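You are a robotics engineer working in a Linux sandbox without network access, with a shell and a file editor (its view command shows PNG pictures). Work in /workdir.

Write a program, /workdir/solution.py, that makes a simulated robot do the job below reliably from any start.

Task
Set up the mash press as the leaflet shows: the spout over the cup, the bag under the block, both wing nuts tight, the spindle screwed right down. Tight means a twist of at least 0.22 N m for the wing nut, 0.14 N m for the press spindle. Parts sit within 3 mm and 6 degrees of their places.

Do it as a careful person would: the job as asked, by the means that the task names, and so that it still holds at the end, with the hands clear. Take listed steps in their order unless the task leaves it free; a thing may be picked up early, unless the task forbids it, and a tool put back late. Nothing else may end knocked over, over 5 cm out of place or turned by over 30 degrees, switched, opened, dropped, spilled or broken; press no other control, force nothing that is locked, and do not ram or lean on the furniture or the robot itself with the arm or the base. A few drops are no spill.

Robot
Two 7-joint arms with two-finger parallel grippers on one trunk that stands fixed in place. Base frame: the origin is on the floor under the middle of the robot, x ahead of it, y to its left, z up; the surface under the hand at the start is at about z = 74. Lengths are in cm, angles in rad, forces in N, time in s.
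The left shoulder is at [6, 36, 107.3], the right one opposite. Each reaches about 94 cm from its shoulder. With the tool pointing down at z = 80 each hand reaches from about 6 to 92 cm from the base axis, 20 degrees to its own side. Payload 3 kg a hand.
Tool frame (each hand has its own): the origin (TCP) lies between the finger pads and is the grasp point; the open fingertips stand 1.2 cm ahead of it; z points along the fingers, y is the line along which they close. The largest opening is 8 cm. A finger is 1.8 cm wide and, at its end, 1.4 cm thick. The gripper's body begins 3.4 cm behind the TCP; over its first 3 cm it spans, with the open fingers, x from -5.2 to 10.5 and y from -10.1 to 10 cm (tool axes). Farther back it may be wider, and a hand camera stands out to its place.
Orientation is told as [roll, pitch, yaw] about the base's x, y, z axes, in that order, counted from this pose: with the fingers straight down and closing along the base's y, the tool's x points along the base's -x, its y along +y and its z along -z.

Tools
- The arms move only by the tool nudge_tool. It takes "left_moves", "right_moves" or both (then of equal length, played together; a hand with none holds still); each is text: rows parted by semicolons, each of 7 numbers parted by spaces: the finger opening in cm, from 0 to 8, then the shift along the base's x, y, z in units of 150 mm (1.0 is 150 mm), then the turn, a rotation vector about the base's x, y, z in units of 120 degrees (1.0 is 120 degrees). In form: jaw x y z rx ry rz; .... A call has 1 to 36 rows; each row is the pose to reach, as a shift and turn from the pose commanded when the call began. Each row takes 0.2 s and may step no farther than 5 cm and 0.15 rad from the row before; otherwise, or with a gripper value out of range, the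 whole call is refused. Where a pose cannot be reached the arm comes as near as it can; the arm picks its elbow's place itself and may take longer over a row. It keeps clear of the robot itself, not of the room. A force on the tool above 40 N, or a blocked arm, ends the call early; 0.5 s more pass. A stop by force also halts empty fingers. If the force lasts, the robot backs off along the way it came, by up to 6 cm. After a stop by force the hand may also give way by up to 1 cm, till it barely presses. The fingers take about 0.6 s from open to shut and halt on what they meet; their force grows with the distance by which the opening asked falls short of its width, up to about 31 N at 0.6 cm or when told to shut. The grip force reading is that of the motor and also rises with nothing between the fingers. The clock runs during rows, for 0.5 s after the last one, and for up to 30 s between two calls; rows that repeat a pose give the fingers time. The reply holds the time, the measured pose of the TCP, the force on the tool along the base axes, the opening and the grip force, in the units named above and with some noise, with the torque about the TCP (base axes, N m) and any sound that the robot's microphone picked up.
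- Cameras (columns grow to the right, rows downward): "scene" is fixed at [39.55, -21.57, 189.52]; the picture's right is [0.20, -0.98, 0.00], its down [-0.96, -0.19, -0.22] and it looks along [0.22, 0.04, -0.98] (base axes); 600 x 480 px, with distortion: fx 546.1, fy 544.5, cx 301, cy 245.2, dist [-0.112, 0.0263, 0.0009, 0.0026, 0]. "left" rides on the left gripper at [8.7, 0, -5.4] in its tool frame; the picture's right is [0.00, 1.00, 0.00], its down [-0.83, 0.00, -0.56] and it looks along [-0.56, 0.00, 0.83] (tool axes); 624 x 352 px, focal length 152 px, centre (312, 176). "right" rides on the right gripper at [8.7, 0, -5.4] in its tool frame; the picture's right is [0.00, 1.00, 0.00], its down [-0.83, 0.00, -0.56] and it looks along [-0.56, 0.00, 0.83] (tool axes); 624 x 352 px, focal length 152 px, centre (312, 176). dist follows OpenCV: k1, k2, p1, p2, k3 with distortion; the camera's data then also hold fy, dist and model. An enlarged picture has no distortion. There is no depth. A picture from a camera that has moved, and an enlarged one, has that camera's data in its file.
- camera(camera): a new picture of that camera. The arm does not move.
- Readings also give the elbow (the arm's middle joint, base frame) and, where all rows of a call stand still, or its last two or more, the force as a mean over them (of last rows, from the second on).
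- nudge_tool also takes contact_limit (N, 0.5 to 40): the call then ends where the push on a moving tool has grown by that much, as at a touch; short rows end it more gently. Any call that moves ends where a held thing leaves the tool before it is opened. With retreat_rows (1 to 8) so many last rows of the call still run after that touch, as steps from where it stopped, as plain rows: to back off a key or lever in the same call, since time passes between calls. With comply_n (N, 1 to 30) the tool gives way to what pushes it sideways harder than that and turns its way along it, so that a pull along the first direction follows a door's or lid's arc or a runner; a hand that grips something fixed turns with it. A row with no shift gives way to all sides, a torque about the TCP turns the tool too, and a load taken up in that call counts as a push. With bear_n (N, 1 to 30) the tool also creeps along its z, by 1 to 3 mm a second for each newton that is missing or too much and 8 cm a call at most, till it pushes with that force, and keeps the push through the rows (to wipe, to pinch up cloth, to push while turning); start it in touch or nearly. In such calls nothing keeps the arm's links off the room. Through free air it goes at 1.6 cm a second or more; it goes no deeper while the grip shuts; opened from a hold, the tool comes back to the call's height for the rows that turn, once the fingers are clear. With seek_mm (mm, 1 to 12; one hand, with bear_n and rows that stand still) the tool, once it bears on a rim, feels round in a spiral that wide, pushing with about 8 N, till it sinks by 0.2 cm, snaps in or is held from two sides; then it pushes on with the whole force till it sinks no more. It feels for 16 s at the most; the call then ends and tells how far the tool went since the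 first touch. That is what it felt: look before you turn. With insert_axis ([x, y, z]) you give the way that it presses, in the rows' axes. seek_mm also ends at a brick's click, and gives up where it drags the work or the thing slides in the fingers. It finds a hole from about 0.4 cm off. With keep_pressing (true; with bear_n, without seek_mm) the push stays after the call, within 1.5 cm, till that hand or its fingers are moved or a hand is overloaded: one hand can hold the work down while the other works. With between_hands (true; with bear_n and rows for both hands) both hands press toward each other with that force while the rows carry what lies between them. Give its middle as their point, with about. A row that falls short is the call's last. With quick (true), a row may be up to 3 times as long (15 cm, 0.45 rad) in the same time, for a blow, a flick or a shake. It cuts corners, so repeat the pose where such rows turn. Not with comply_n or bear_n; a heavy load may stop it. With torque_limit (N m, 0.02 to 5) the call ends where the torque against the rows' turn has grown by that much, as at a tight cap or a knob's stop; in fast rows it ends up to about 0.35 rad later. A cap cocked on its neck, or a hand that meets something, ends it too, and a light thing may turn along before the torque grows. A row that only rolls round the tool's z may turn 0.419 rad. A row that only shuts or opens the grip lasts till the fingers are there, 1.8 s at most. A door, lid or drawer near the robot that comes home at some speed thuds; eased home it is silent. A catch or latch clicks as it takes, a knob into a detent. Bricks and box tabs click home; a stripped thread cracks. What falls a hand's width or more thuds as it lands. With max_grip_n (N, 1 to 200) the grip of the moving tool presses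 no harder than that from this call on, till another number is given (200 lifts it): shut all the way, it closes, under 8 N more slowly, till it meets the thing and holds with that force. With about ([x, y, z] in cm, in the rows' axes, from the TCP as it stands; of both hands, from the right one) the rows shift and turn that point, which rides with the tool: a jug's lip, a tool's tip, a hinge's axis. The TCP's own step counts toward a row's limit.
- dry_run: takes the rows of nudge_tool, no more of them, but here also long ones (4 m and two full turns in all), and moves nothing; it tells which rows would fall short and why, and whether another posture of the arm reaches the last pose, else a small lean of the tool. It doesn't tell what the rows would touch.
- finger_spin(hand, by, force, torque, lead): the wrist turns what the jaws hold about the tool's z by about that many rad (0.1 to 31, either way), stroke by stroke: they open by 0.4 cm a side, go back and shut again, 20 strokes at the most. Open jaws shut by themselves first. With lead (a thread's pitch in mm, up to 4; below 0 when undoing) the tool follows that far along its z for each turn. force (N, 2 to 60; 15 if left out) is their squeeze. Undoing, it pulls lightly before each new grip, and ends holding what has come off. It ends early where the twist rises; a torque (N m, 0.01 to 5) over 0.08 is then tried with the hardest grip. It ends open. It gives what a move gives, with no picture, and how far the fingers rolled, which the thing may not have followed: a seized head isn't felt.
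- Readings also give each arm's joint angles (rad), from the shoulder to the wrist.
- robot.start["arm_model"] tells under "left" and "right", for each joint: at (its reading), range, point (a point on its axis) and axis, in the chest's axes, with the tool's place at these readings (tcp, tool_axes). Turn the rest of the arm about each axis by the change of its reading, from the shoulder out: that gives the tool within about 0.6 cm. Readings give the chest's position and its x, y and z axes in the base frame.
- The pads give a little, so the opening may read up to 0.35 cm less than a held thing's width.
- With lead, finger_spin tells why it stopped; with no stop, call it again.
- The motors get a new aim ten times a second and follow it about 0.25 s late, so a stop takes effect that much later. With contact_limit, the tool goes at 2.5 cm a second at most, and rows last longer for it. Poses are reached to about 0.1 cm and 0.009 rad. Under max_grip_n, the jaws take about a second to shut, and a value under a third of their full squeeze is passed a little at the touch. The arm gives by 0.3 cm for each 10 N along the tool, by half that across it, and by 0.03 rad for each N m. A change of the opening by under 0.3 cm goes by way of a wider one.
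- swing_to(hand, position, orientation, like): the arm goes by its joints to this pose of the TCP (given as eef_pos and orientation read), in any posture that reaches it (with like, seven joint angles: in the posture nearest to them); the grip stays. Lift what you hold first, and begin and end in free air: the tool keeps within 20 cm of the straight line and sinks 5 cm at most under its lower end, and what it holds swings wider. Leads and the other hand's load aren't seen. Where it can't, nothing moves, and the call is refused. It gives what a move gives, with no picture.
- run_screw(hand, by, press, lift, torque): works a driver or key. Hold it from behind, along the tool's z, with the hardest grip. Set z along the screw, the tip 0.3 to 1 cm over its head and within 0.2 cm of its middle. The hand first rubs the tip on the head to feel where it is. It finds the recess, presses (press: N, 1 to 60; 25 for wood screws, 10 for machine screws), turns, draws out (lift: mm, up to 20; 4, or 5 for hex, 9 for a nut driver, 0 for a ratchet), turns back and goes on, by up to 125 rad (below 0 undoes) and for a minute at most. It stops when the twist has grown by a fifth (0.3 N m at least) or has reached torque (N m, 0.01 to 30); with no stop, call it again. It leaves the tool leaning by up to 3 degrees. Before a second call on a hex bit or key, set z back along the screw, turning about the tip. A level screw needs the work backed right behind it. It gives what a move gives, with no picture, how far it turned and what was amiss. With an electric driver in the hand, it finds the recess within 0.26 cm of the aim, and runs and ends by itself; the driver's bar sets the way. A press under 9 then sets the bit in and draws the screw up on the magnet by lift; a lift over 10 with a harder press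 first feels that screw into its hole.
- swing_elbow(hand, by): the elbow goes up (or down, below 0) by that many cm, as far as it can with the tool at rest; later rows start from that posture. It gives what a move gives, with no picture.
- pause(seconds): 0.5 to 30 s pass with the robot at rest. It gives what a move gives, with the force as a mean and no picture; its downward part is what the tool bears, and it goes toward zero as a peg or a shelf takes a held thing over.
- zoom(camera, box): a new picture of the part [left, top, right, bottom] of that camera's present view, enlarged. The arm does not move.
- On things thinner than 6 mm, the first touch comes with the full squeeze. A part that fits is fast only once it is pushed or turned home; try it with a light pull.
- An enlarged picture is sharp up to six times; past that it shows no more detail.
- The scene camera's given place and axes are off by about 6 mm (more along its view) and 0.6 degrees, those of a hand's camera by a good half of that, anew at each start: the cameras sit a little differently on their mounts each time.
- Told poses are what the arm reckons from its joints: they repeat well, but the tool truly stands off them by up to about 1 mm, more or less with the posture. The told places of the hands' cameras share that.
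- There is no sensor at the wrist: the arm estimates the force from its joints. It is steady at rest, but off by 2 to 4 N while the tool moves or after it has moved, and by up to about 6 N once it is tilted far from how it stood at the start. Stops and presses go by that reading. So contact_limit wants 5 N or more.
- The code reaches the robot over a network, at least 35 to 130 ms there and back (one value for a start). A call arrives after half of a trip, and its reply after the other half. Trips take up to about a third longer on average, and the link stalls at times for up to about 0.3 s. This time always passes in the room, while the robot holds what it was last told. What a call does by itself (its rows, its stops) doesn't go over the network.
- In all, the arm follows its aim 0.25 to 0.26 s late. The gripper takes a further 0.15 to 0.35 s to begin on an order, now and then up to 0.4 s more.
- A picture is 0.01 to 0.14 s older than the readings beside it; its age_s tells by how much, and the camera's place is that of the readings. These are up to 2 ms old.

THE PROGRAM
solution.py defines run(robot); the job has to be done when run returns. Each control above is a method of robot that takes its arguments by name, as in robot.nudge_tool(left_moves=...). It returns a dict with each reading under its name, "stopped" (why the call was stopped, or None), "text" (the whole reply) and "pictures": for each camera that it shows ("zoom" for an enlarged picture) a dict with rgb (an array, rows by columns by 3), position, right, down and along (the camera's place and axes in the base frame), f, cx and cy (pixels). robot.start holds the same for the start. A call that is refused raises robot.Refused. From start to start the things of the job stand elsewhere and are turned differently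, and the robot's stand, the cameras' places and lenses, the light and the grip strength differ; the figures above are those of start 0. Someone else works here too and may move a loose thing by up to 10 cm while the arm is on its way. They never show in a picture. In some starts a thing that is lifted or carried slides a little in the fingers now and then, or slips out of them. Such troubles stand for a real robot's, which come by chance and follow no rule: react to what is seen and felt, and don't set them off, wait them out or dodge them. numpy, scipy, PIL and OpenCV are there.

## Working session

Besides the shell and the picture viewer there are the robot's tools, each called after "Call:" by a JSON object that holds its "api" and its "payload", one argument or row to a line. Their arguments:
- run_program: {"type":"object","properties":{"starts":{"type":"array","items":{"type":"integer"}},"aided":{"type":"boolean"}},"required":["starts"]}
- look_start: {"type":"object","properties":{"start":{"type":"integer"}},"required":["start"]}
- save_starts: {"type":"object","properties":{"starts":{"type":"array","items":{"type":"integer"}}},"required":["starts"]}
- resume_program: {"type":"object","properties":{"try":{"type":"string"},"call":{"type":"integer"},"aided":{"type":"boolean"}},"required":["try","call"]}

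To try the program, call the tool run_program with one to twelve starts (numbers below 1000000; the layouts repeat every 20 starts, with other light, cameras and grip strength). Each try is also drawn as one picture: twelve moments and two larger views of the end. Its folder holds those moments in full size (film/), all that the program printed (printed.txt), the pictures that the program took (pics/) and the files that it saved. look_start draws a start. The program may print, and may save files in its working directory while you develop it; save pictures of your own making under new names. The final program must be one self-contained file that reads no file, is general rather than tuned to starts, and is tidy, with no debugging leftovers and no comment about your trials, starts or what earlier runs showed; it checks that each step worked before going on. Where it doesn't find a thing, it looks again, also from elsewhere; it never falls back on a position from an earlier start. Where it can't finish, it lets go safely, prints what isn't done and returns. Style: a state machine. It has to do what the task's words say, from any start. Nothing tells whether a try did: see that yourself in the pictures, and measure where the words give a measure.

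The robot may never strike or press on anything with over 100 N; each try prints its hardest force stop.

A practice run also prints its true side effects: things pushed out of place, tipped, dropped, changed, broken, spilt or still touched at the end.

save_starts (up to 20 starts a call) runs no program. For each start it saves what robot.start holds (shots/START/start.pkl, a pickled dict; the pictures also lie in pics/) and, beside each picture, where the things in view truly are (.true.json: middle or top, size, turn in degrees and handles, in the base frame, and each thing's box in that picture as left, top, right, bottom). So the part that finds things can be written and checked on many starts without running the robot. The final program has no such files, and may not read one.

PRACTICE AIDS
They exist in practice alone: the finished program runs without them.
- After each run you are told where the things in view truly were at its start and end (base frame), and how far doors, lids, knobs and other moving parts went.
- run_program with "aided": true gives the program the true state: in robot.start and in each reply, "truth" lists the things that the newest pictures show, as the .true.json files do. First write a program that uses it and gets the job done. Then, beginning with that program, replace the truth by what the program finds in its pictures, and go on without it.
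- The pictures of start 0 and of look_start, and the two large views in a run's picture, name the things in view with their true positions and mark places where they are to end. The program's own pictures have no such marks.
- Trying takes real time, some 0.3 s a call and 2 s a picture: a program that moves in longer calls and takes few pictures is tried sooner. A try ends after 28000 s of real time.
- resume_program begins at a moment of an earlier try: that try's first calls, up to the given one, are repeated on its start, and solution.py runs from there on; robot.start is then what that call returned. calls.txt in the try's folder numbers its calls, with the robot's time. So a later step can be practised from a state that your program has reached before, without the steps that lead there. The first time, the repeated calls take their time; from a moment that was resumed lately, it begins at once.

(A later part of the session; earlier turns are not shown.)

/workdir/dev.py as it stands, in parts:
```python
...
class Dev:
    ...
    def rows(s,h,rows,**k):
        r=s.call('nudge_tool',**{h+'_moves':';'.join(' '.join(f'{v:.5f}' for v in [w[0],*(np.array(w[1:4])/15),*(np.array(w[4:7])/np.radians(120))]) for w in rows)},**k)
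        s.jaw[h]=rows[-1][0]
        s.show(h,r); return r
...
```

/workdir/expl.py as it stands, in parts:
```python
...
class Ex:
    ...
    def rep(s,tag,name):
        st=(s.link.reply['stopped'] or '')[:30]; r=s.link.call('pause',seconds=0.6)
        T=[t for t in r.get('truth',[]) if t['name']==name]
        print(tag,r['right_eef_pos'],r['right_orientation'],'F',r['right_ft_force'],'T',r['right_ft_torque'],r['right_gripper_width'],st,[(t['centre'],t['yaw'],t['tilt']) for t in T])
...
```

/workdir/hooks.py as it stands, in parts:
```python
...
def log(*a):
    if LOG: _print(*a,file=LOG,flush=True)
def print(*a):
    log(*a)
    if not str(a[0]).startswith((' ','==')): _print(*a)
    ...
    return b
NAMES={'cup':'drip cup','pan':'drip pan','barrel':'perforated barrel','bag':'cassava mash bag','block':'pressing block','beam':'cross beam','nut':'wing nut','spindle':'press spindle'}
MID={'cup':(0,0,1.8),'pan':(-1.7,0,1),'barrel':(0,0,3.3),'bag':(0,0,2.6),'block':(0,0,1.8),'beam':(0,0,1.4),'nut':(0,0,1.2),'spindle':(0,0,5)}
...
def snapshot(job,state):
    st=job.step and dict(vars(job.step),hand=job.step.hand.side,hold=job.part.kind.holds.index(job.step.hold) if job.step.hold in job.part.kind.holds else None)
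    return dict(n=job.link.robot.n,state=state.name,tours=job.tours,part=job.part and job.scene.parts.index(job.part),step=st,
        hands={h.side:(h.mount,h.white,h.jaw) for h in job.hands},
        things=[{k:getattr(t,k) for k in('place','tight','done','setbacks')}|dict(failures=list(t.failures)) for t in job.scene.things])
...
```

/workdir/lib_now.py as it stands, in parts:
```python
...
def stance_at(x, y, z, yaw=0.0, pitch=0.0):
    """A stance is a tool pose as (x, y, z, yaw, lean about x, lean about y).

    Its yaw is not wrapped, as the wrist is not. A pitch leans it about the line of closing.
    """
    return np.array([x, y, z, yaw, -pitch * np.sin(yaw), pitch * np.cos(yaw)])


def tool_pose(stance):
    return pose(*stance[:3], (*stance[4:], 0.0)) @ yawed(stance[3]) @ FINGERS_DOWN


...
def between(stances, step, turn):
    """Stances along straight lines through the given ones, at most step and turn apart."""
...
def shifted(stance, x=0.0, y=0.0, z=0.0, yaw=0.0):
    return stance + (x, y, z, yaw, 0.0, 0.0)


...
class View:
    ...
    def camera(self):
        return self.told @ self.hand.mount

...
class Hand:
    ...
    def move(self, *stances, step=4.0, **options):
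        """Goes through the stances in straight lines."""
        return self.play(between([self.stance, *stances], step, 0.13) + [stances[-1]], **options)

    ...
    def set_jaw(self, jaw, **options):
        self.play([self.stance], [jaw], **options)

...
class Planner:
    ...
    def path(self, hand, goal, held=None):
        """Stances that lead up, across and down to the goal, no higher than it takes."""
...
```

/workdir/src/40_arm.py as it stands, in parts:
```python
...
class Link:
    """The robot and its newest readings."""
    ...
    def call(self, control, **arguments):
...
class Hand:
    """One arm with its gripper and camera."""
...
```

```bash
cd /workdir; sed -i 's/st=job.step and dict/st=job.part and job.step and dict/' hooks.py; for r in 030_start0 030_start1; do echo $r; grep -E "press \[|held|seen|belief|plan |^[a-z]" runs/$r/log.txt | sed -E 's/\| true.*err/err/; s/grasp.*release.*seats/seats/; s/edge.*//' | cut -c1-150; done
```

```text
030_start0
   press [ 72.15 -14.13  74.     0.     0.    -0.18] mount [ 0.15  0.17 -0.32 -0.35 -0.19  0.26]
   plan right hold 6 cost 0.1 seats True cpu 0.7
   belief 0.76 
   held [ 62.28 -14.16  79.43] tilt 0.0 err [ 0.18 -0.16  0.03] slid 0.15 change [-0.02  0.03 -0.12 -0.02  0.68  0.08]
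   seen [ 62.06 -14.13  76.63] tilt 1.2 err [ 0.06 -0.13  0.23] off seat [-0.12 -0.06  0.23 -0.66  0.97  5.6 ]
   belief 0.81 
   plan right hold 9 cost 0.5 seats True cpu 0.6
   belief 0.50 
   held [ 70.44 -14.17  82.68] tilt 0.1 err [ 0.14 -0.27  0.08] slid 0.08 change [-0.05  0.01 -0.02 -0.12 -0.14 -0.06]
   seen [ 70.49 -14.1   79.72] tilt 1.3 err [ 0.09 -0.2   0.22] off seat [ 0.06  0.02  0.25  0.75 -1.04 -0.27]
   belief 0.70 
   plan right hold 7 cost 0.6 seats True cpu 1.5
   belief 0.27 
barrel: it is not where it was
   plan right hold 8 cost 0.6 seats True cpu 1.3
   belief 0.64 
   held [ 72.13 -14.17  85.26] tilt 0.2 err [ 0.03 -0.27  0.06] slid 0.10 change [-0.08 -0.03 -0.01 -0.48  0.55  0.01]
   seen [ 72.27 -14.    82.18] tilt 0.4 err [ 0.07 -0.2  -0.02] off seat [ 0.13  0.14 -0.02  0.33 -0.14  0.79]
   belief 0.82 
   plan left hold 5 cost 2.2 seats False cpu 3.8
   belief 0.69 
   plan right hold 0 cost 1.3 seats True cpu 2.5
   belief 0.64 
   held [ 72.36 -14.12  90.6 ] tilt 0.3 err [ 0.06 -0.22  0.  ] slid 0.09 change [-0.01 -0.08  0.02 -0.02  0.19 -0.04]
   seen [ 72.27 -14.    82.  ] tilt 0.0 err [ 0.07 -0.2   0.  ] off seat [ 0.  0.  0.  0.  0. -0.]
   belief 0.57 
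   plan right hold 10 cost 0.4 seats True cpu 0.9
   belief 0.77 
   held [ 72.4  -13.87  89.8 ] tilt 0.0 err [ 0.2  -0.07 -0.  ] slid 0.17 change [ 0.02 -0.07  0.01 -2.79 -0.76  0.09]
   seen [ 72.19 -14.02  86.4 ] tilt 0.3 err [ 0.09 -0.22  0.  ] off seat [-0.07 -0.03  0.    0.22 -0.14 -0.48]
   belief 0.80 
   plan right hold 0 cost 0.2 seats True cpu 0.1
   belief 0.85 
   held [ 72.14 -14.14  97.46] tilt 0.2 err [ 0.14 -0.14  0.06] slid 0.08 change [-0.04 -0.01 -0.04  0.11  0.12 -0.09]
   seen [ 72.19 -14.07  91.46] tilt 1.1 err [ 0.09 -0.17  0.06] off seat [ 0.06  0.06  0.06 -0.   -1.13 -0.04]
   belief 0.73 
   plan right hold 0 cost 0.2 seats True cpu 0.1
   belief 0.77 
   held [ 72.19 -21.82  97.3 ] tilt 0.2 err [ 0.19 -0.12  0.  ] slid 0.07 change [-0.02 -0.01 -0.05  0.27  0.69  0.27]
   seen [ 72.09 -21.97  94.03] tilt 0.7 err [-0.01 -0.17  0.13] off seat [-0.05 -0.04  0.83  0.13  0.73 33.72]
   belief 0.55 
   seen [ 72.12 -21.95  93.23] tilt 0.6 err [ 0.02 -0.15  0.03] off seat [ -0.03  -0.02   0.03   0.91   0.19 170.17]
   belief 0.55 
   plan right hold 0 cost 0.2 seats True cpu 0.2
   belief 0.78 
   held [72.17 -6.35 97.34] tilt 0.2 err [ 0.17 -0.05 -0.06] slid 0.06 change [-0.03 -0.01  0.   -0.38 -0.64 -0.2 ]
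   seen [72.14 -6.34 94.  ] tilt 0.4 err [ 0.04 -0.14  0.1 ] off seat [-0.04 -0.02  0.8  -0.12  0.42 45.6 ]
   belief 0.57 
   seen [72.14 -6.34 93.23] tilt 0.3 err [ 0.04 -0.14  0.03] off seat [-0.04 -0.01  0.03  0.27  0.02  7.44]
   belief 0.57 
   plan right hold 3 cost 5.2 seats False cpu 2.4
   belief 0.59 
   plan right hold 9 cost 1.3 seats False cpu 2.4
   belief 0.66 
   plan right hold 0 cost 1.3 seats True cpu 0.3
   belief 0.55 
   held [ 72.18 -14.04 100.2 ] tilt 0.3 err [ 0.08 -0.14 -0.1 ] slid 0.33 change [-0.05  0.14  0.09 -0.97  0.26  0.04]
   seen [ 72.16 -14.1   94.32] tilt 0.9 err [ 0.06 -0.2  -0.08] off seat [ 0.03  0.12  1.12  0.77 -0.47  4.39]
   belief 0.54 
   seen [ 72.15 -14.07  93.06] tilt 1.0 err [ 0.05 -0.17 -0.14] off seat [-0.02  0.17 -0.14  1.01 -0.02  3.5 ]
   belief 0.60 
030_start1
   press [ 67.01 -18.95  74.     0.     0.     0.09] mount [ 0.17 -0.2   0.1  -0.2   0.18 -0.25]
   plan right hold 9 cost 0.1 seats True cpu 0.7
   belief 0.75 
   held [ 57.08 -18.94  79.41] tilt 0.3 err [0.08 0.06 0.01] slid 0.03 change [ 0.02 -0.01  0.   -0.04 -0.13  0.1 ]
   seen [ 56.95 -19.    76.54] tilt 0.7 err [-0.05  0.    0.14] off seat [-0.09 -0.03  0.14  0.05  0.72  3.55]
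   belief 0.81 
   plan right hold 2 cost 0.6 seats True cpu 0.5
   belief 0.54 
   held [ 65.3  -18.9   82.72] tilt 0.1 err [-0.    0.2   0.02] slid 0.09 change [ 0.02 -0.07  0.03 -0.19 -0.11  0.04]
   seen [ 65.33 -19.09  79.66] tilt 1.3 err [0.03 0.01 0.16] off seat [ 0.03 -0.12  0.19  0.75 -1.06  0.38]
   belief 0.70 
   plan right hold 5 cost 0.2 seats True cpu 0.5
   belief 0.70 
   held [ 67.02 -19.02  85.23] tilt 0.0 err [ 0.02 -0.02 -0.07] slid 0.06 change [-0.03  0.05 -0.   -0.09 -0.01  0.02]
   seen [ 67.04 -18.94  82.13] tilt 0.4 err [-0.06 -0.04 -0.07] off seat [ 0.03  0.03 -0.07  0.38  0.   -0.24]
   belief 0.81 
   plan right hold 10 cost 1.9 seats True cpu 4.9
   belief 0.74 
   held [ 67.08 -18.82  90.63] tilt 0.1 err [-0.02 -0.02 -0.07] slid 0.21 change [-0.11 -0.16  0.05 -0.52  0.44 -0.01]
   seen [ 67.03 -18.91  82.  ] tilt 0.0 err [ 0.23 -0.11  0.  ] off seat [ 0.  0.  0.  0.  0. -0.]
   belief 0.52 
   plan right hold 8 cost 0.0 seats True cpu 0.4
   belief 0.78 
   held [ 67.12 -18.86  89.83] tilt 0.2 err [ 0.12  0.04 -0.07] slid 0.11 change [-0.   -0.03 -0.01 -1.84  0.07  0.19]
   seen [ 66.93 -18.93  86.31] tilt 0.1 err [ 0.03  0.07 -0.09] off seat [-0.08 -0.03 -0.09  0.1  -0.04  4.78]
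   belief 0.80 
   plan right hold 0 cost 0.0 seats True cpu 0.0
   belief 0.84 
   held [ 67.04 -18.96  97.49] tilt 0.2 err [ 0.04  0.04 -0.01] slid 0.05 change [-0.   -0.03 -0.02  0.12 -0.31  0.04]
   seen [ 66.97 -19.    91.43] tilt 0.4 err [-0.03  0.    0.03] off seat [-0.04 -0.04  0.03  0.2  -0.34 -0.15]
   belief 0.72 
   plan right hold 0 cost 0.1 seats True cpu 0.1
   belief 0.76 
   held [ 66.94 -26.84  97.31] tilt 0.4 err [-0.06 -0.04  0.11] slid 0.12 change [ 0.07  0.03 -0.06  0.58 -1.31 -0.35]
   seen [ 67.05 -26.74  93.92] tilt 0.1 err [-0.05  0.06  0.02] off seat [ 0.03  0.01  0.72 -0.07  0.02 34.34]
   belief 0.53 
   seen [ 67.06 -26.72  93.13] tilt 0.3 err [-0.04  0.08 -0.07] off seat [ 0.04  0.03 -0.07  0.27 -0.16 -5.31]
   belief 0.50 
   plan right hold 0 cost 0.7 seats True cpu 0.2
   belief 0.00 
nut: it is not where it was
   plan right hold 0 cost 0.3 seats True cpu 0.1
   belief 0.77 
   held [ 67.1  -11.13  97.32] tilt 0.3 err [-0.    0.07  0.02] slid 0.09 change [ 0.06  0.01 -0.03  0.6   0.36 -0.22]
   seen [ 67.02 -11.14  93.92] tilt 0.6 err [-0.08  0.06  0.02] off seat [ 0.01 -0.    0.72 -0.15  0.63 45.05]
   belief 0.61 
   seen [ 67.02 -11.13  93.18] tilt 0.5 err [-0.08  0.07 -0.02] off seat [ 0.01  0.03 -0.02  0.44  0.3  -2.35]
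   belief 0.60 
   plan right hold 3 cost 1.9 seats False cpu 2.8
   belief 0.67 
   plan right hold 0 cost 1.3 seats True cpu 0.3
   belief 0.69 
   held [ 67.06 -18.96 100.32] tilt 0.1 err [-0.04  0.14 -0.08] slid 0.23 change [-0.16  0.12 -0.11  0.28  0.87  0.01]
   seen [ 66.87 -18.99  94.24] tilt 1.1 err [-0.13  0.01 -0.16] off seat [-0.12  0.13  1.04  1.12 -0.2   2.35]
   belief 0.53 
   seen [ 66.86 -18.97  93.  ] tilt 1.2 err [-0.14  0.03 -0.2 ] off seat [-0.17  0.15 -0.2   1.11  0.31  3.71]
   belief 0.60 
```

View /workdir/runs/030_start0/film.png

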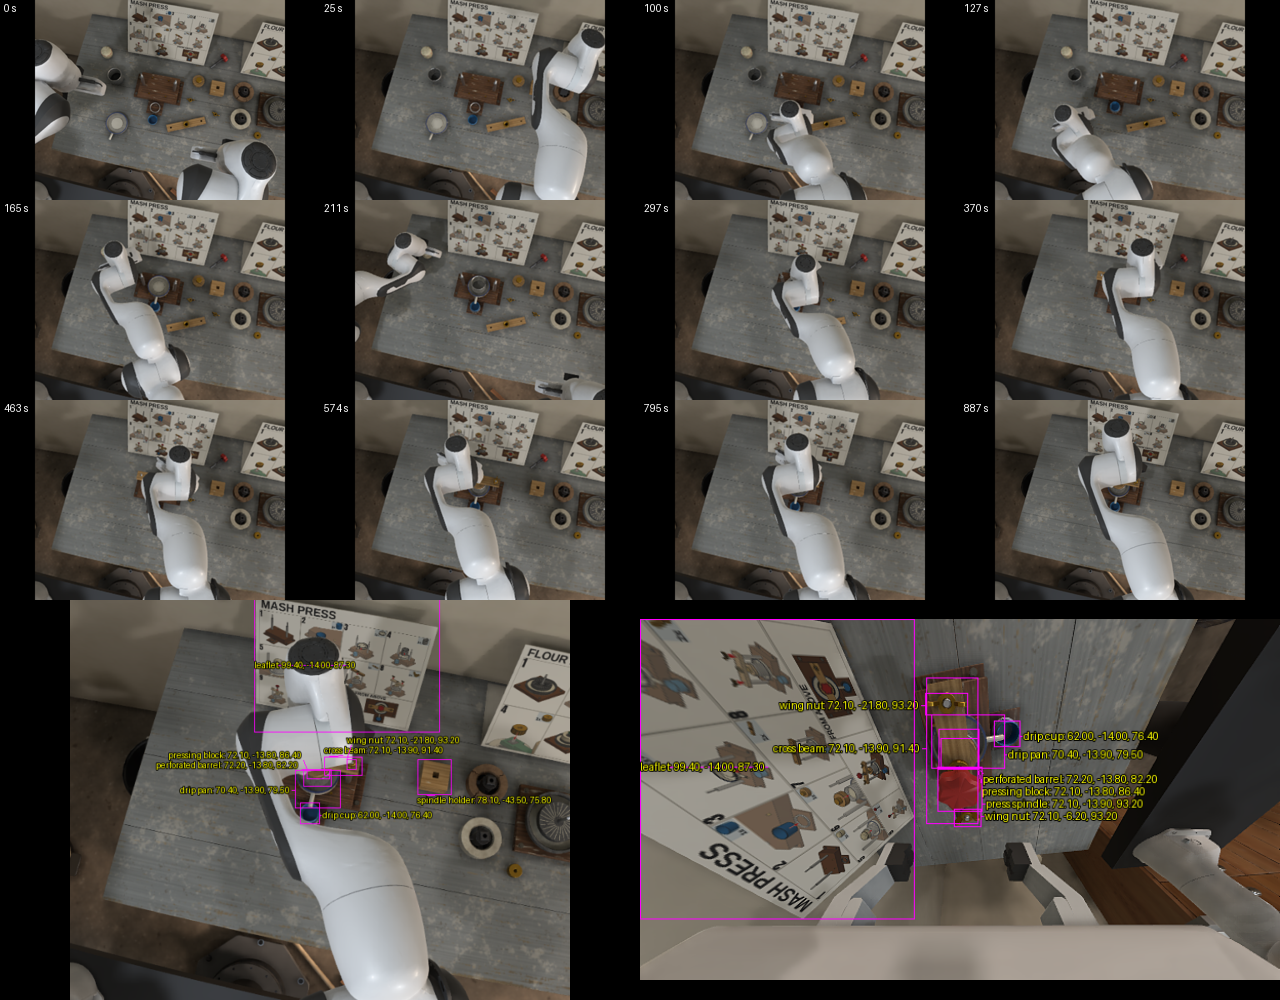

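```bash
cd /workdir; cat > sec.sh <<'E'
#!/bin/bash
# sec.sh run "START regex" "END regex"
awk -v a="$2" -v b="$3" '$0~a&&!d{p=1} p&&$0~b&&n>0{p=0;d=1} p{print;n++}' /workdir/runs/$1/log.txt | sed -E 's/stopped in row ([0-9]+) \((right|left) hand\): (.{28}).*/STOP r\1 \3/' | cut -c1-${4:-170}
E
chmod +x sec.sh; ./sec.sh 030_start1 "== PLAN bag" "== CHOOSE"; echo; ./sec.sh 030_start0 "== GRIP barrel" "== CHOOSE"; echo; ./sec.sh 030_start1 "== SCREW nut" "== INSPECT" | tail -22;  ./sec.sh 030_start1 "== SCREW spindle" "== INSPECT" | tail -14
```

```text
== PLAN bag @84 t=181
   plan right hold 10 cost 1.9 grasp [76.3   6.12 78.4   0.73  0.2  -0.22] release [ 67.04 -18.91  86.9    1.25   0.28  -0.1 ] seats True cpu 4.9
== APPROACH bag @84 t=181
   #85 t=189 r n14 p=[76.3, 6.11, 84.39] o=[-0.007, -0.3, 0.737] F=[1.5, 0.7, 0.1] Tz=0.09 w=7.6 el=116 q5=-0.2 
   belief 0.74 edge 0.63 colour 0.87 spill 0.01 views [86]
   place [76.16  6.09 76.6 ] tilt 0.0 | true [76.3, 6.2, 76.6] yaw -91.0 tilt 0 err [-0.14 -0.11  0.  ]
== GRIP bag @86 t=189
   #87 t=192 r n3 p=[76.15, 6.07, 80.91] o=[0.002, -0.299, 0.724] F=[0.7, -1.0, 1.9] Tz=0.03 w=7.6 el=114 q5=-0.2 
   #88 t=194 r n10 p=[76.15, 6.05, 78.33] o=[0.002, -0.299, 0.733] F=[0.4, -0.1, 1.0] Tz=0.02 w=7.6 el=113 q5=-0.2 
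   #89 t=197 r n1 p=[76.18, 6.06, 78.35] o=[0.002, -0.299, 0.733] F=[0.7, 0.6, -0.2] Tz=0.0 w=5.76 el=113 q5=-0.2 
   place [76.23  6.11 76.55] tilt 0.1 | true [76.4, 6.1, 76.6] yaw -91.0 tilt 0 err [-0.17  0.01 -0.05]
== CARRY bag @90 t=197
   #91 t=201 r n16 p=[67.05, -18.89, 92.43] o=[0.0, -0.302, 1.246] F=[-1.2, 0.7, -1.8] Tz=-0.01 w=5.76 el=133 q5=0.1 
== SEAT bag @91 t=201
   held [ 67.08 -18.82  90.63] tilt 0.1 | true [67.1, -18.8, 90.7] yaw -62.0 tilt 0 err [-0.02 -0.02 -0.07] slid 0.21 change [-0.11 -0.16  0.05 -0.52  0.44 -0.01]
   #93 t=202 r n2 p=[66.96, -18.99, 91.46] o=[0.0, -0.302, 1.246] F=[1.0, -1.5, -0.6] Tz=0.07 w=5.76 el=133 q5=0.1 
   #94 t=204 r n5 p=[67.01, -18.94, 90.63] o=[0.0, -0.302, 1.246] F=[0.5, -0.6, -0.2] Tz=-0.01 w=5.76 el=133 q5=0.1 
   #95 t=207 r n16 p=[67.11, -19.01, 86.98] o=[0.0, -0.302, 1.246] F=[0.3, -0.2, -0.2] Tz=0.0 w=5.76 el=131 q5=0.1 
   #96 t=208 r n1 p=[67.02, -18.99, 86.91] o=[0.0, -0.302, 1.246] F=[0.6, -0.2, -1.4] Tz=-0.07 w=7.56 el=131 q5=0.1 
   #97 t=210 r n3 p=[67.09, -18.98, 88.39] o=[0.0, -0.302, 1.246] F=[-0.4, 0.7, -1.5] Tz=-0.27 w=7.56 el=132 q5=0.1 
   guide [ 67.03 -18.91  78.83   0.38   0.    -0.  ]
== INSPECT bag @97 t=210
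   #98 t=212 r n7 p=[67.01, -18.99, 97.59] o=[-0.003, 0.002, 1.37] F=[-1.6, -0.1, -1.0] Tz=-0.06 w=7.56 el=134 q5=-0.2 
   #100 t=216 r n16 p=[67.04, -18.83, 97.57] o=[0.005, 0.002, -0.225] F=[-0.9, 0.1, -0.4] Tz=-0.08 w=7.56 el=134 q5=-0.0 
   seen [ 67.03 -18.91  82.  ] tilt 0.0 | true [66.8, -18.8, 82.0] yaw -62.0 tilt 0 err [ 0.23 -0.11  0.  ] off seat [ 0.  0.  0.  0.  0. -0.]
   belief 0.52 edge 0.70 colour 0.65 spill 0.23 views [99, 101]

== GRIP barrel @74 t=165
   #75 t=167 r n3 p=[76.55, 4.8, 82.1] o=[-0.005, -0.154, 0.595] F=[0.5, 0.3, 0.1] Tz=0.13 w=8.0 el=113 q5=-0.2 
   #76 t=170 r n10 p=[76.64, 4.81, 79.59] o=[0.007, -0.148, 0.594] F=[-0.7, -0.5, -1.9] Tz=-0.03 w=8.0 el=111 q5=-0.1 
   #77 t=172 r n1 p=[76.62, 4.83, 79.63] o=[0.005, -0.148, 0.593] F=[0.3, -1.4, 0.0] Tz=0.02 w=6.9 el=111 q5=-0.1 
   place [76.57  4.8  77.33] tilt 0.3 | true [76.5, 5.0, 77.3] yaw -120.0 tilt 0 err [ 0.07 -0.2   0.03]
== CARRY barrel @78 t=172
   #79 t=176 r n18 p=[72.16, -14.11, 87.56] o=[0.002, -0.147, 1.108] F=[0.6, 0.2, -1.6] Tz=0.11 w=6.9 el=128 q5=-0.1 
== SEAT barrel @79 t=176
   held [ 72.13 -14.17  85.26] tilt 0.2 | true [72.1, -13.9, 85.2] yaw -90.0 tilt 0 err [ 0.03 -0.27  0.06] slid 0.10 change [-0.08 -0.03 -0.01 -0.48  0.55  0.01]
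   #81 t=178 r n2 p=[72.11, -14.12, 86.74] o=[-0.005, -0.152, 1.108] F=[0.9, -0.3, -0.6] Tz=0.14 w=6.9 el=127 q5=-0.1 
   #82 t=179 r n5 p=[72.22, -14.11, 85.77] o=[0.002, -0.145, 1.108] F=[1.9, -0.9, -1.4] Tz=0.17 w=6.9 el=127 q5=-0.1 
   #83 t=181 r n8 p=[72.26, -14.02, 84.54] o=[0.002, -0.154, 1.108] F=[-0.3, -1.0, 4.2] Tz=0.01 w=6.9 el=126 q5=-0.1 
   #84 t=183 r n1 p=[72.26, -14.02, 84.54] o=[0.002, -0.152, 1.108] F=[-0.9, -1.3, -0.1] Tz=0.02 w=8.0 el=126 q5=-0.1 
   #85 t=184 r n3 p=[72.16, -14.05, 85.7] o=[0.002, -0.152, 1.108] F=[-1.2, -0.6, -0.3] Tz=-0.24 w=8.0 el=127 q5=-0.1 
== INSPECT barrel @85 t=184
   #86 t=186 r n8 p=[72.19, -14.09, 97.6] o=[0.0, 0.0, 1.417] F=[0.1, 0.1, -0.9] Tz=0.13 w=8.0 el=130 q5=-0.2 
   #88 t=190 r n16 p=[72.15, -14.17, 97.59] o=[0.0, -0.002, -0.178] F=[0.7, 0.7, 0.4] Tz=-0.08 w=8.0 el=130 q5=-0.0 
   seen [ 72.27 -14.    82.18] tilt 0.4 | true [72.2, -13.8, 82.2] yaw -90.0 tilt 0 err [ 0.07 -0.2  -0.02] off seat [ 0.13  0.14 -0.02  0.33 -0.14  0.79]
   belief 0.82 edge 0.83 colour 0.90 spill 0.04 views [87, 89]

   #191 t=380 r n9 p=[67.0, -26.76, 93.84] o=[0.003, 0.045, 2.601] F=[-0.2, -1.2, -0.7] Tz=-0.05 w=5.52 el=134 q5=-0.2 
   #192 t=381 r n1 p=[67.05, -26.73, 93.82] o=[0.002, 0.046, 2.592] F=[1.8, 1.2, -0.8] Tz=-0.01 w=1.8 el=134 q5=-0.2 
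   #193 t=383 r n9 p=[67.0, -26.66, 93.74] o=[0.0, -0.044, -0.553] F=[-1.3, 3.8, 0.3] Tz=0.04 w=1.8 el=134 q5=0.0 
   #194 t=385 r n1 p=[67.0, -26.66, 93.74] o=[0.0, -0.044, -0.557] F=[0.1, -0.3, 0.1] Tz=0.01 w=5.52 el=134 q5=0.0 
   #195 t=388 r n9 p=[67.06, -26.81, 93.74] o=[0.0, 0.047, 2.599] F=[-1.5, 0.5, 0.7] Tz=-0.04 w=5.52 el=134 q5=-0.2 
   #196 t=389 r n1 p=[67.07, -26.73, 93.73] o=[-0.002, 0.047, 2.592] F=[0.0, 1.7, 1.1] Tz=0.05 w=1.8 el=134 q5=-0.2 
   #197 t=392 r n9 p=[67.01, -26.67, 93.64] o=[0.004, -0.049, -0.557] F=[-2.2, 3.4, -0.1] Tz=0.04 w=1.8 el=134 q5=-0.0 
   #198 t=393 r n1 p=[67.03, -26.83, 93.75] o=[0.004, -0.049, -0.548] F=[-0.8, 1.4, -0.9] Tz=0.01 w=5.48 el=134 q5=-0.0 
   #199 t=395 r n9 p=[67.03, -26.77, 93.64] o=[0.002, 0.047, 2.599] F=[-0.4, 0.0, 0.8] Tz=0.0 w=5.48 el=134 q5=-0.2 
   #200 t=397 r n1 p=[67.04, -26.69, 93.66] o=[-0.002, 0.047, 2.594] F=[0.6, 2.3, -0.5] Tz=0.0 w=1.76 el=134 q5=-0.2 
   #201 t=399 r n9 p=[67.02, -26.68, 93.58] o=[0.0, -0.049, -0.552] F=[-1.7, 3.5, 0.6] Tz=0.07 w=1.8 el=134 q5=-0.0 
   #202 t=400 r n1 p=[67.03, -26.75, 93.62] o=[0.0, -0.049, -0.553] F=[-0.8, 0.1, -1.1] Tz=-0.08 w=5.48 el=134 q5=-0.0 
   #203 t=403 r n9 p=[66.99, -26.72, 93.63] o=[0.003, 0.058, 2.597] F=[-0.7, 0.8, 0.3] Tz=0.06 w=5.48 el=134 q5=-0.2 
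   #204 t=404 r n1 p=[67.03, -26.7, 93.65] o=[0.002, 0.057, 2.594] F=[-0.1, 2.5, 0.5] Tz=0.05 w=1.76 el=134 q5=-0.2 
   #205 t=408 r n9 p=[67.05, -26.7, 93.59] o=[-0.003, -0.061, -0.49] F=[0.0, 2.5, 0.3] Tz=-0.12 w=1.8 el=134 q5=-0.0 STOP r9 the torque grew by the amoun
   #206 t=408 r n1 p=[67.05, -26.7, 93.6] o=[-0.002, -0.059, -0.532] F=[-0.5, 0.2, -0.2] Tz=0.39 w=1.8 el=134 q5=-0.0 
   #210 t=412 r n1 p=[67.06, -26.7, 93.61] o=[0.002, -0.056, -0.592] F=[-1.4, 0.0, -1.4] Tz=0.48 w=1.8 el=134 q5=-0.0 
   #214 t=416 r n1 p=[67.06, -26.7, 93.61] o=[0.004, -0.056, -0.642] F=[-5.6, -1.2, 0.5] Tz=0.71 w=1.8 el=134 q5=-0.0 
   #218 t=420 r n1 p=[67.06, -26.7, 93.61] o=[0.007, -0.056, -0.702] F=[-0.2, -0.5, -0.3] Tz=0.8 w=1.84 el=134 q5=-0.0 
   #222 t=424 r n1 p=[67.06, -26.7, 93.61] o=[0.012, -0.057, -0.757] F=[-4.1, -1.8, 0.6] Tz=0.76 w=1.84 el=134 q5=-0.0 
   #226 t=428 r n1 p=[67.05, -26.69, 93.61] o=[0.012, -0.057, -0.785] F=[-1.0, 1.5, 0.7] Tz=-0.07 w=5.52 el=134 q5=-0.0 
   #227 t=429 r n2 p=[67.04, -26.69, 97.63] o=[0.014, -0.058, -0.785] F=[-1.0, 1.2, 0.6] Tz=-0.16 w=5.52 el=135 q5=-0.0 
   #387 t=728 r n9 p=[67.02, -19.0, 97.9] o=[-0.005, 0.049, 2.716] F=[0.4, 2.5, -0.2] Tz=-0.12 w=6.24 el=135 q5=-0.1 
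   #388 t=731 r n1 p=[67.04, -18.98, 97.9] o=[-0.007, 0.049, 2.712] F=[3.2, 3.6, -1.3] Tz=-0.03 w=4.24 el=135 q5=-0.1 
   #389 t=733 r n9 p=[66.91, -18.91, 97.74] o=[0.0, -0.051, -0.436] F=[-2.6, 4.1, 1.3] Tz=0.03 w=4.24 el=134 q5=0.0 
   #390 t=734 r n1 p=[66.96, -19.07, 97.77] o=[0.009, -0.052, -0.428] F=[-1.6, 1.6, 0.3] Tz=-0.03 w=6.24 el=135 q5=0.0 
   #391 t=737 r n9 p=[66.98, -19.06, 97.77] o=[-0.014, 0.058, 2.718] F=[-0.3, 0.9, 0.0] Tz=0.05 w=6.24 el=135 q5=-0.1 
   #392 t=739 r n1 p=[67.01, -18.98, 97.79] o=[-0.014, 0.058, 2.716] F=[3.7, 2.9, 0.8] Tz=0.04 w=4.24 el=135 q5=-0.1 
   #393 t=741 r n9 p=[66.95, -18.92, 97.6] o=[0.007, -0.061, -0.438] F=[-0.5, 4.4, -0.4] Tz=0.08 w=4.24 el=134 q5=0.1 
   #394 t=743 r n1 p=[66.96, -18.91, 97.61] o=[0.007, -0.061, -0.438] F=[-1.4, 0.4, -0.8] Tz=0.13 w=6.24 el=134 q5=0.1 
   #395 t=745 r n9 p=[67.03, -19.04, 97.72] o=[0.007, 0.061, 2.718] F=[-0.9, 1.6, 0.3] Tz=0.0 w=6.24 el=135 q5=-0.1 
   #396 t=748 r n1 p=[67.03, -18.98, 97.64] o=[0.007, 0.061, 2.705] F=[1.8, 3.5, 1.1] Tz=-0.07 w=4.24 el=134 q5=-0.1 
   #397 t=750 r n9 p=[66.99, -19.2, 97.55] o=[-0.028, 0.038, 1.595] F=[-0.1, -2.5, -1.1] Tz=0.05 w=4.32 el=134 q5=-0.1 STOP r5 the torque grew by the amoun
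   #398 t=751 r n1 p=[66.97, -19.11, 97.58] o=[-0.035, 0.035, 1.552] F=[0.3, -1.5, 0.7] Tz=0.52 w=4.4 el=134 q5=-0.1 
   #402 t=755 r n1 p=[66.91, -18.95, 97.56] o=[-0.042, 0.038, 1.534] F=[-0.5, 0.0, -0.9] Tz=-0.12 w=6.2 el=134 q5=-0.1 
   #403 t=756 r n2 p=[66.94, -18.96, 101.55] o=[-0.044, 0.038, 1.534] F=[-1.5, 2.3, -1.0] Tz=0.07 w=6.2 el=135 q5=-0.1 
```

```bash
cd /workdir; cat src/*.py > lib_now.py; echo 0 > tmp/ctr; cat > solution.py <<'E'
import sys; sys.path.insert(0,'/workdir')
from expl import *
def run(robot):
    k=int(open('/workdir/tmp/ctr').read()); open('/workdir/tmp/ctr','w').write(str(k+1))
    e=Ex(robot,'030_start1',91); h=e.h; N='cassava mash bag'
    e.rep('held',N); e.rep('','perforated barrel')
    if k==0: h.set_jaw(7.6)
    if k==1: h.set_jaw(6.1)
    if k==2:
        for f in (3,2,1):
            h.set_jaw(0,max_grip_n=f); e.rep(f'grip {f}',N)
        h.set_jaw(7.6)
    if k==3:
        h.move(shifted(h.stance,z=-1.5),step=.25,contact_limit=6); e.rep('down',N); h.move(shifted(h.stance,z=.15)); h.set_jaw(7.6)
    h.move(shifted(h.stance,z=4)); robot.camera(camera='right'); e.rep('after',N); e.rep('','perforated barrel')
E
```

```text
(no output)
```

Call:
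{"api": "resume_program", "payload": {
  "try": "030_start1",
  "call": 95,
  "aided": true
}}

```text
start 1: the program ran to its end; ended at 215 s after 8 calls; force stops 0; side effects: none; picture: runs/031_start1/film.png
truly, at the start (base frame, cm): drip cup middle [53.7, -6.7, 75.8], turned -125.0 degrees; drip pan middle [57.1, 9.5, 75.0], turned 88.0 degrees; perforated barrel middle [77.3, -3.8, 77.3], turned -83.0 degrees; cassava mash bag middle [76.3, 6.2, 76.6], turned -91.0 degrees; pressing block middle [70.5, -39.2, 75.8], turned 10.0 degrees; cross beam middle [45.0, -40.4, 75.4], turned 20.0 degrees; wing nut middle [50.3, -27.4, 75.2], turned -40.0 degrees; wing nut middle [49.7, -50.2, 75.2], turned 173.0 degrees; press spindle middle [84.7, -48.9, 75.5], turned 81.0 degrees
truly, at the end (base frame, cm): drip cup middle [57.0, -19.0, 76.4], turned -163.0 degrees; drip pan middle [65.3, -19.0, 79.5], turned -89.0 degrees; perforated barrel middle [67.0, -19.0, 82.2], turned -28.0 degrees; cassava mash bag middle [66.9, -18.9, 82.0], turned -62.0 degrees; pressing block middle [70.5, -39.2, 75.8], turned 10.0 degrees; cross beam middle [45.0, -40.4, 75.4], turned 20.0 degrees; wing nut middle [50.3, -27.4, 75.2], turned -40.0 degrees; wing nut middle [49.7, -50.2, 75.2], turned 173.0 degrees; press spindle middle [84.7, -48.9, 75.5], turned 81.0 degrees; leaflet middle [92.7, -19.2, 87.3], turned -91.0 degrees; spindle holder middle [73.1, -48.5, 75.8], turned -90.0 degrees
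held [67.08, -19.01, 86.98] [0.0, -0.302, 1.246] F [0.4, -0.1, -0.4] T [0.12, 0.19, 0.0] 5.76  [([67.2, -18.9, 85.2], -62.0, 0)]
 [67.08, -19.01, 86.98] [0.0, -0.302, 1.246] F [0.8, -0.1, -0.7] T [0.12, 0.21, 0.03] 5.76  [([67.1, -18.9, 82.2], -28.0, 0)]
after [67.04, -19.04, 90.92] [0.0, -0.295, 1.245] F [-1.2, -0.8, -2.0] T [0.17, -0.13, -0.01] 7.56  [([66.9, -18.9, 82.0], -62.0, 0)]
 [67.04, -19.04, 90.92] [0.0, -0.295, 1.245] F [-1.2, -0.6, -1.8] T [0.15, -0.12, -0.01] 7.56  [([67.0, -19.0, 82.2], -28.0, 0)]
```

Call:
{"api": "resume_program", "payload": {
  "try": "030_start1",
  "call": 95,
  "aided": true
}}

```text
start 1: the program ran to its end; ended at 215 s after 8 calls; force stops 0; side effects: none; picture: runs/032_start1/film.png
truly, at the start (base frame, cm): drip cup middle [53.7, -6.7, 75.8], turned -125.0 degrees; drip pan middle [57.1, 9.5, 75.0], turned 88.0 degrees; perforated barrel middle [77.3, -3.8, 77.3], turned -83.0 degrees; cassava mash bag middle [76.3, 6.2, 76.6], turned -91.0 degrees; pressing block middle [70.5, -39.2, 75.8], turned 10.0 degrees; cross beam middle [45.0, -40.4, 75.4], turned 20.0 degrees; wing nut middle [50.3, -27.4, 75.2], turned -40.0 degrees; wing nut middle [49.7, -50.2, 75.2], turned 173.0 degrees; press spindle middle [84.7, -48.9, 75.5], turned 81.0 degrees
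truly, at the end (base frame, cm): drip cup middle [57.0, -19.0, 76.4], turned -163.0 degrees; drip pan middle [65.3, -19.0, 79.5], turned -89.0 degrees; perforated barrel middle [67.0, -18.9, 82.2], turned -28.0 degrees; cassava mash bag middle [66.9, -18.8, 82.0], turned -61.0 degrees; pressing block middle [70.5, -39.2, 75.8], turned 10.0 degrees; cross beam middle [45.0, -40.4, 75.4], turned 20.0 degrees; wing nut middle [50.3, -27.4, 75.2], turned -40.0 degrees; press spindle middle [84.7, -48.9, 75.5], turned 81.0 degrees; leaflet middle [92.7, -19.2, 87.3], turned -91.0 degrees; spindle holder middle [73.1, -48.5, 75.8], turned -90.0 degrees
held [67.08, -19.01, 86.98] [0.0, -0.302, 1.246] F [0.6, 0.0, -0.4] T [0.11, 0.2, 0.0] 5.76  [([67.2, -18.9, 85.2], -62.0, 0)]
 [67.08, -19.01, 86.98] [0.0, -0.302, 1.246] F [0.8, 0.2, -0.6] T [0.1, 0.22, 0.01] 5.76  [([67.1, -18.9, 82.2], -28.0, 0)]
after [67.06, -19.0, 90.89] [0.0, -0.302, 1.244] F [-1.5, -0.8, -2.5] T [0.21, -0.15, -0.05] 6.08  [([66.9, -18.8, 82.0], -61.0, 0)]
 [67.06, -19.0, 90.9] [0.0, -0.302, 1.244] F [-1.6, -0.3, -2.1] T [0.15, -0.16, -0.06] 6.08  [([67.0, -18.9, 82.2], -28.0, 0)]
```

Call:
{"api": "resume_program", "payload": {
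  "try": "030_start1",
  "call": 95,
  "aided": true
}}

```text
start 1: the program ran to its end; ended at 221 s after 14 calls; force stops 0; side effects: none; picture: runs/033_start1/film.png
truly, at the start (base frame, cm): drip cup middle [53.7, -6.7, 75.8], turned -125.0 degrees; drip pan middle [57.1, 9.5, 75.0], turned 88.0 degrees; perforated barrel middle [77.3, -3.8, 77.3], turned -83.0 degrees; cassava mash bag middle [76.3, 6.2, 76.6], turned -91.0 degrees; pressing block middle [70.5, -39.2, 75.8], turned 10.0 degrees; cross beam middle [45.0, -40.4, 75.4], turned 20.0 degrees; wing nut middle [50.3, -27.4, 75.2], turned -40.0 degrees; wing nut middle [49.7, -50.2, 75.2], turned 173.0 degrees; press spindle middle [84.7, -48.9, 75.5], turned 81.0 degrees
truly, at the end (base frame, cm): drip cup middle [57.0, -19.0, 76.4], turned -163.0 degrees; drip pan middle [65.3, -19.0, 79.5], turned -89.0 degrees; perforated barrel middle [67.0, -19.0, 82.2], turned -28.0 degrees; cassava mash bag middle [66.8, -18.8, 82.0], turned -61.0 degrees; pressing block middle [70.5, -39.2, 75.8], turned 10.0 degrees; cross beam middle [45.0, -40.4, 75.4], turned 20.0 degrees; wing nut middle [50.3, -27.4, 75.2], turned -40.0 degrees; press spindle middle [84.7, -48.9, 75.5], turned 81.0 degrees; leaflet middle [92.7, -19.2, 87.3], turned -91.0 degrees; spindle holder middle [73.1, -48.5, 75.8], turned -90.0 degrees
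held [67.08, -19.01, 86.98] [0.0, -0.302, 1.246] F [0.6, 0.0, -0.4] T [0.11, 0.2, 0.0] 5.76  [([67.2, -18.9, 85.2], -62.0, 0)]
 [67.08, -19.01, 86.98] [0.0, -0.302, 1.246] F [0.8, -0.1, -0.7] T [0.12, 0.21, 0.03] 5.76  [([67.1, -18.9, 82.2], -28.0, 0)]
grip 3 [67.09, -19.01, 86.97] [0.0, -0.302, 1.246] F [0.3, -0.2, 0.2] T [0.12, 0.15, -0.01] 5.76  [([67.2, -18.9, 85.2], -62.0, 0)]
grip 2 [67.09, -19.01, 86.97] [0.0, -0.302, 1.246] F [0.0, 0.0, 0.3] T [0.12, 0.13, -0.01] 5.76  [([67.2, -18.9, 85.2], -62.0, 0)]
grip 1 [67.08, -19.01, 86.97] [0.0, -0.302, 1.246] F [-0.1, 0.0, 0.4] T [0.1, 0.12, -0.03] 5.76  [([67.2, -18.9, 85.2], -62.0, 0)]
after [67.04, -19.05, 90.87] [0.0, -0.302, 1.245] F [-0.8, -0.5, -1.1] T [0.22, -0.17, -0.07] 7.56  [([66.8, -18.8, 82.0], -61.0, 0)]
 [67.04, -19.05, 90.87] [0.0, -0.302, 1.245] F [-0.5, -0.8, -0.8] T [0.24, -0.16, -0.06] 7.56  [([67.0, -19.0, 82.2], -28.0, 0)]
```

Call:
{"api": "resume_program", "payload": {
  "try": "030_start1",
  "call": 95,
  "aided": true
}}

```text
start 1: the program ran to its end; ended at 218 s after 11 calls; force stops 0; side effects: none; picture: runs/034_start1/film.png
truly, at the start (base frame, cm): drip cup middle [53.7, -6.7, 75.8], turned -125.0 degrees; drip pan middle [57.1, 9.5, 75.0], turned 88.0 degrees; perforated barrel middle [77.3, -3.8, 77.3], turned -83.0 degrees; cassava mash bag middle [76.3, 6.2, 76.6], turned -91.0 degrees; pressing block middle [70.5, -39.2, 75.8], turned 10.0 degrees; cross beam middle [45.0, -40.4, 75.4], turned 20.0 degrees; wing nut middle [50.3, -27.4, 75.2], turned -40.0 degrees; wing nut middle [49.7, -50.2, 75.2], turned 173.0 degrees; press spindle middle [84.7, -48.9, 75.5], turned 81.0 degrees
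truly, at the end (base frame, cm): drip cup middle [57.0, -19.0, 76.4], turned -163.0 degrees; drip pan middle [65.3, -19.0, 79.5], turned -89.0 degrees; perforated barrel middle [67.1, -18.9, 82.2], turned -28.0 degrees; cassava mash bag middle [67.2, -18.8, 82.0], turned -62.0 degrees; pressing block middle [70.5, -39.2, 75.8], turned 10.0 degrees; cross beam middle [45.0, -40.4, 75.4], turned 20.0 degrees; wing nut middle [50.3, -27.4, 75.2], turned -40.0 degrees; press spindle middle [84.7, -48.9, 75.5], turned 81.0 degrees; leaflet middle [92.7, -19.2, 87.3], turned -91.0 degrees; spindle holder middle [73.1, -48.5, 75.8], turned -90.0 degrees
held [67.08, -19.01, 86.98] [0.0, -0.302, 1.246] F [0.4, -0.1, -0.4] T [0.12, 0.19, 0.0] 5.76  [([67.2, -18.9, 85.2], -62.0, 0)]
 [67.08, -19.01, 86.98] [0.0, -0.302, 1.246] F [0.8, -0.1, -0.7] T [0.12, 0.21, 0.03] 5.76  [([67.1, -18.9, 82.2], -28.0, 0)]
down [67.09, -19.01, 86.97] [0.0, -0.302, 1.245] F [-1.0, -0.7, 0.0] T [0.19, 0.06, -0.04] 5.76 stopped in row 2 (right hand): [([67.2, -18.9, 85.2], -62.0, 0)]
after [67.02, -19.01, 91.06] [0.0, -0.302, 1.244] F [-0.1, -0.3, -0.6] T [0.06, -0.14, -0.06] 7.56  [([67.2, -18.8, 82.0], -62.0, 0)]
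 [67.03, -19.01, 91.06] [0.0, -0.302, 1.244] F [-0.2, -0.4, -0.6] T [0.07, -0.14, -0.05] 7.56  [([67.1, -18.9, 82.2], -28.0, 0)]
```

```bash
cd /workdir; cat > solution.py <<'E'
import sys; sys.path.insert(0,'/workdir')
from expl import *
def run(robot):
    link=Link(robot); h=Hand(link,'right'); cmd=[h.tool]
    def play(sts,**o):
        start=cmd[0]; rows=[]
        for s in sts:
            g=tool_pose(s); turn=Rotation.from_matrix(g[:3,:3]@start[:3,:3].T).as_rotvec()
            rows.append(' '.join(f'{v:.6f}' for v in [6,*(g-start)[:3,3]/15,*turn/np.radians(120)]))
        r=link.call('nudge_tool',right_moves=';'.join(rows),**o); cmd[0]=g
        if r['stopped']: print(r['stopped'])
    cur=[h.stance]
    def mv(s,step=4,rep=1,**o): play(between([cur[0],s],step,.13)+[s]*rep,**o); cur[0]=s; e=(h.stance-s); return np.r_[e[:3]*10,e[3:]*1000].round(1)
    for base in (stance_at(67,-19,100,1.25,-.3),stance_at(72,-14,100,1.1,-.15),stance_at(72,-14,100,1.57,0),stance_at(67,-27,100,.3,0)):
        print('base',base,mv(shifted(base,-8,5,4)))
        print(' arrive',mv(base))
        print(' -1    ',mv(shifted(base,z=-1)))
        for k in range(3): print(' .25 cl',mv(shifted(base,z=-2-k),.25,contact_limit=7))
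        print(' still ',mv(cur[0])); print(' still ',mv(cur[0],rep=4))
        mv(base)
        for k in range(3): print(' .5 r0 ',mv(shifted(base,z=-2-k),.5,rep=0))
        mv(base)
        for k in range(3): print(' .125  ',mv(shifted(base,z=-2-k),.125,rep=0))
E
```

```text
(no output)
```

Call:
{"api": "run_program", "payload": {
  "starts": [1],
  "aided": true
}}

```text
start 1: the program ran to its end; ended at 101 s after 64 calls; force stops 0; side effects: none; picture: runs/035_start1/film.png
truly, at the start (base frame, cm): drip cup middle [53.7, -6.7, 75.8], turned -125.0 degrees; drip pan middle [57.1, 9.5, 75.0], turned 88.0 degrees; perforated barrel middle [77.3, -3.8, 77.3], turned -83.0 degrees; cassava mash bag middle [76.3, 6.2, 76.6], turned -91.0 degrees; pressing block middle [70.5, -39.2, 75.8], turned 10.0 degrees; cross beam middle [45.0, -40.4, 75.4], turned 20.0 degrees; wing nut middle [50.3, -27.4, 75.2], turned -40.0 degrees; wing nut middle [49.7, -50.2, 75.2], turned 173.0 degrees; press spindle middle [84.7, -48.9, 75.5], turned 81.0 degrees
truly, at the end (base frame, cm): drip cup middle [53.7, -6.7, 75.8], turned -125.0 degrees; drip pan middle [57.1, 9.5, 75.0], turned 88.0 degrees; perforated barrel middle [77.3, -3.8, 77.3], turned -83.0 degrees; cassava mash bag middle [76.3, 6.2, 76.6], turned -91.0 degrees; pressing block middle [70.5, -39.2, 75.8], turned 10.0 degrees; cross beam middle [45.0, -40.4, 75.4], turned 20.0 degrees; wing nut middle [50.3, -27.4, 75.2], turned -40.0 degrees; wing nut middle [49.7, -50.2, 75.2], turned 173.0 degrees; press spindle middle [84.7, -48.9, 75.5], turned 81.0 degrees; leaflet middle [92.7, -19.2, 87.3], turned -91.0 degrees; spindle holder middle [73.1, -48.5, 75.8], turned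 -90.0 degrees; cracked millstone middle [74.1, -62.5, 76.5], turned -90.0 degrees; new millstone middle [59.6, -62.5, 76.5], turned -80.0 degrees
base [ 67.   -19.   100.     1.25   0.28  -0.09] [-0.5  0.4 -0.1  2.8  1.8  5.4]
 arrive [-0.5 -0.3 -0.4  1.1  2.2  6.7]
 -1     [-0.4 -0.3  0.1  0.8  1.6  4.8]
 .25 cl [-0.4 -0.3  0.   0.8  1.6  4.8]
 .25 cl [-0.1 -0.3  0.   0.8  1.6  4.8]
 .25 cl [-0.1 -0.3 -0.1  0.8  1.6  4.8]
 still  [-0.1 -0.3  0.1  0.8  1.6  4.8]
 still  [-0.1 -0.3  0.1  0.8  1.6  4.8]
 .5 r0  [-0.1 -0.2  0.4  0.7 -2.4 -1. ]
 .5 r0  [ 0.1 -0.1  0.3  0.7 -2.4 -1. ]
 .5 r0  [ 0.  -0.3 -0.4  0.7 -2.4 -1. ]
 .125   [ 0.  -0.2  0.2  0.7 -2.4 -1. ]
 .125   [ 0.   0.3 -0.1  0.7 -2.4 -1. ]
 .125   [-0.1  0.4  0.5  0.7 -2.4 -1. ]
base [ 72.   -14.   100.     1.1    0.13  -0.07] [-0.5 -0.2 -0.2 -1.7 -0.1  4.2]
 arrive [-0.5 -0.5  0.1 -0.8 -0.5  3.5]
 -1     [-0.3 -0.3  0.5 -0.8 -0.5  3.5]
 .25 cl [-0.1  0.   0.1 -0.8 -0.5  3.5]
 .25 cl [-0.2  0.1  0.4 -0.8 -0.5  3.5]
 .25 cl [-0.3 -0.1  0.6 -0.8 -0.5  3.5]
 still  [-0.3 -0.1  0.6 -0.8 -0.5  3.5]
 still  [-0.3 -0.1  0.6 -0.8 -0.5  3.5]
 .5 r0  [-0.2  0.1  0.  -0.8 -0.5  3.5]
 .5 r0  [ 0.   0.1 -0.3 -0.8 -0.5  3.5]
 .5 r0  [ 0.   0.1  0.  -0.8 -0.5  3.5]
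 .125   [-0.1 -0.1 -0.2 -0.8 -0.5  3.5]
 .125   [-0.1 -0.3 -0.6 -0.8 -0.5  3.5]
 .125   [-0.3  0.4 -0.1 -0.8 -0.5  3.5]
base [ 72.   -14.   100.     1.57   0.     0.  ] [-0.3 -0.2  0.1  4.  -2.  -0. ]
 arrive [ 0.5 -0.6 -0.1  3.  -0.   3. ]
 -1     [-0.3  0.2  0.1  3.  -0.   2. ]
 .25 cl [ 0.   0.3  0.6  3.  -0.   2. ]
 .25 cl [-0.3 -0.1 -0.1  3.  -0.   2. ]
 .25 cl [-0.3  0.1  0.1  3.  -0.   2. ]
 still  [-0.2  0.1  0.4  3.  -0.   2. ]
 still  [-0.2  0.1  0.3  3.  -0.   2. ]
 .5 r0  [ 0.4  0.1  0.   2.  -0.   1. ]
 .5 r0  [ 0.1 -0.1  0.   2.  -0.   1. ]
 .5 r0  [ 0.   0.1 -0.3  2.  -0.   1. ]
 .125   [-0.8 -0.4  0.5  2.  -0.   1. ]
 .125   [-0.4  0.   0.5  2.  -0.   1. ]
 .125   [ 0.  -0.2 -0.1  2.  -0.   1. ]
base [ 67.  -27.  100.    0.3   0.    0. ] [-0.2 -0.4  0.4 -0.   4.2  3.4]
 arrive [-0.1 -0.2 -0.1  2.   3.3  6.3]
 -1     [-0.1 -0.4  0.1  2.   3.9  4.4]
 .25 cl [-0.1 -0.1  0.2  2.   3.9  4.4]
 .25 cl [0.1 0.1 0.4 2.  3.9 4.4]
 .25 cl [ 0.   0.4 -0.3  2.   3.9  4.4]
 still  [0.1 0.4 0.  2.  3.9 4.4]
 still  [ 0.1  0.4 -0.1  2.   3.9  4.4]
 .5 r0  [-0.5  0.1  0.6  2.   3.9  4.4]
 .5 r0  [-0.2  0.   0.3  2.   3.9  4.4]
 .5 r0  [-0.3 -0.1  0.3  2.   2.   3.8]
 .125   [ 0.  -0.3  0.1  2.   3.9  4.4]
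 .125   [ 0.2 -0.3  0.4  2.   3.9  4.4]
 .125   [-0.2 -0.2  0.3  2.   3.9  4.4]
```

```bash
cd /workdir; grep -rhoE "stopped in row [0-9]+ \([a-z ]+\): .{60,400}" runs/0[01]*/printed.txt | sed -E 's/row [0-9]+/row N/' | cut -c1-330 | sort | uniq -c | sort -rn | head -8; grep -rhi "short" runs/0[01]*/printed.txt | cut -c1-400 | head -4
```

```text
     12 stopped in row N (right hand): the force on the tool changed by as much as was asked; the commanded pose now lies on the row's line, as far along as the tool got pics=[]
      2 stopped in row N (right hand): the torque grew by the amount asked; the commanded pose is now the measured one ['stopped in row 9 (right hand): the torque grew by the amount asked; the commanded pose is now the measured one']
      2 stopped in row N (left hand): the force on the tool changed by as much as was asked; the commanded pose now lies on the row's line, as far along as the tool got pics=[]
right hand would fall short: row 2, 3 (row 2: the arm is stretched; short by 23.6 cm and 0.0 rad; another posture of the arm reaches the last pose) 1.703474521636963
```

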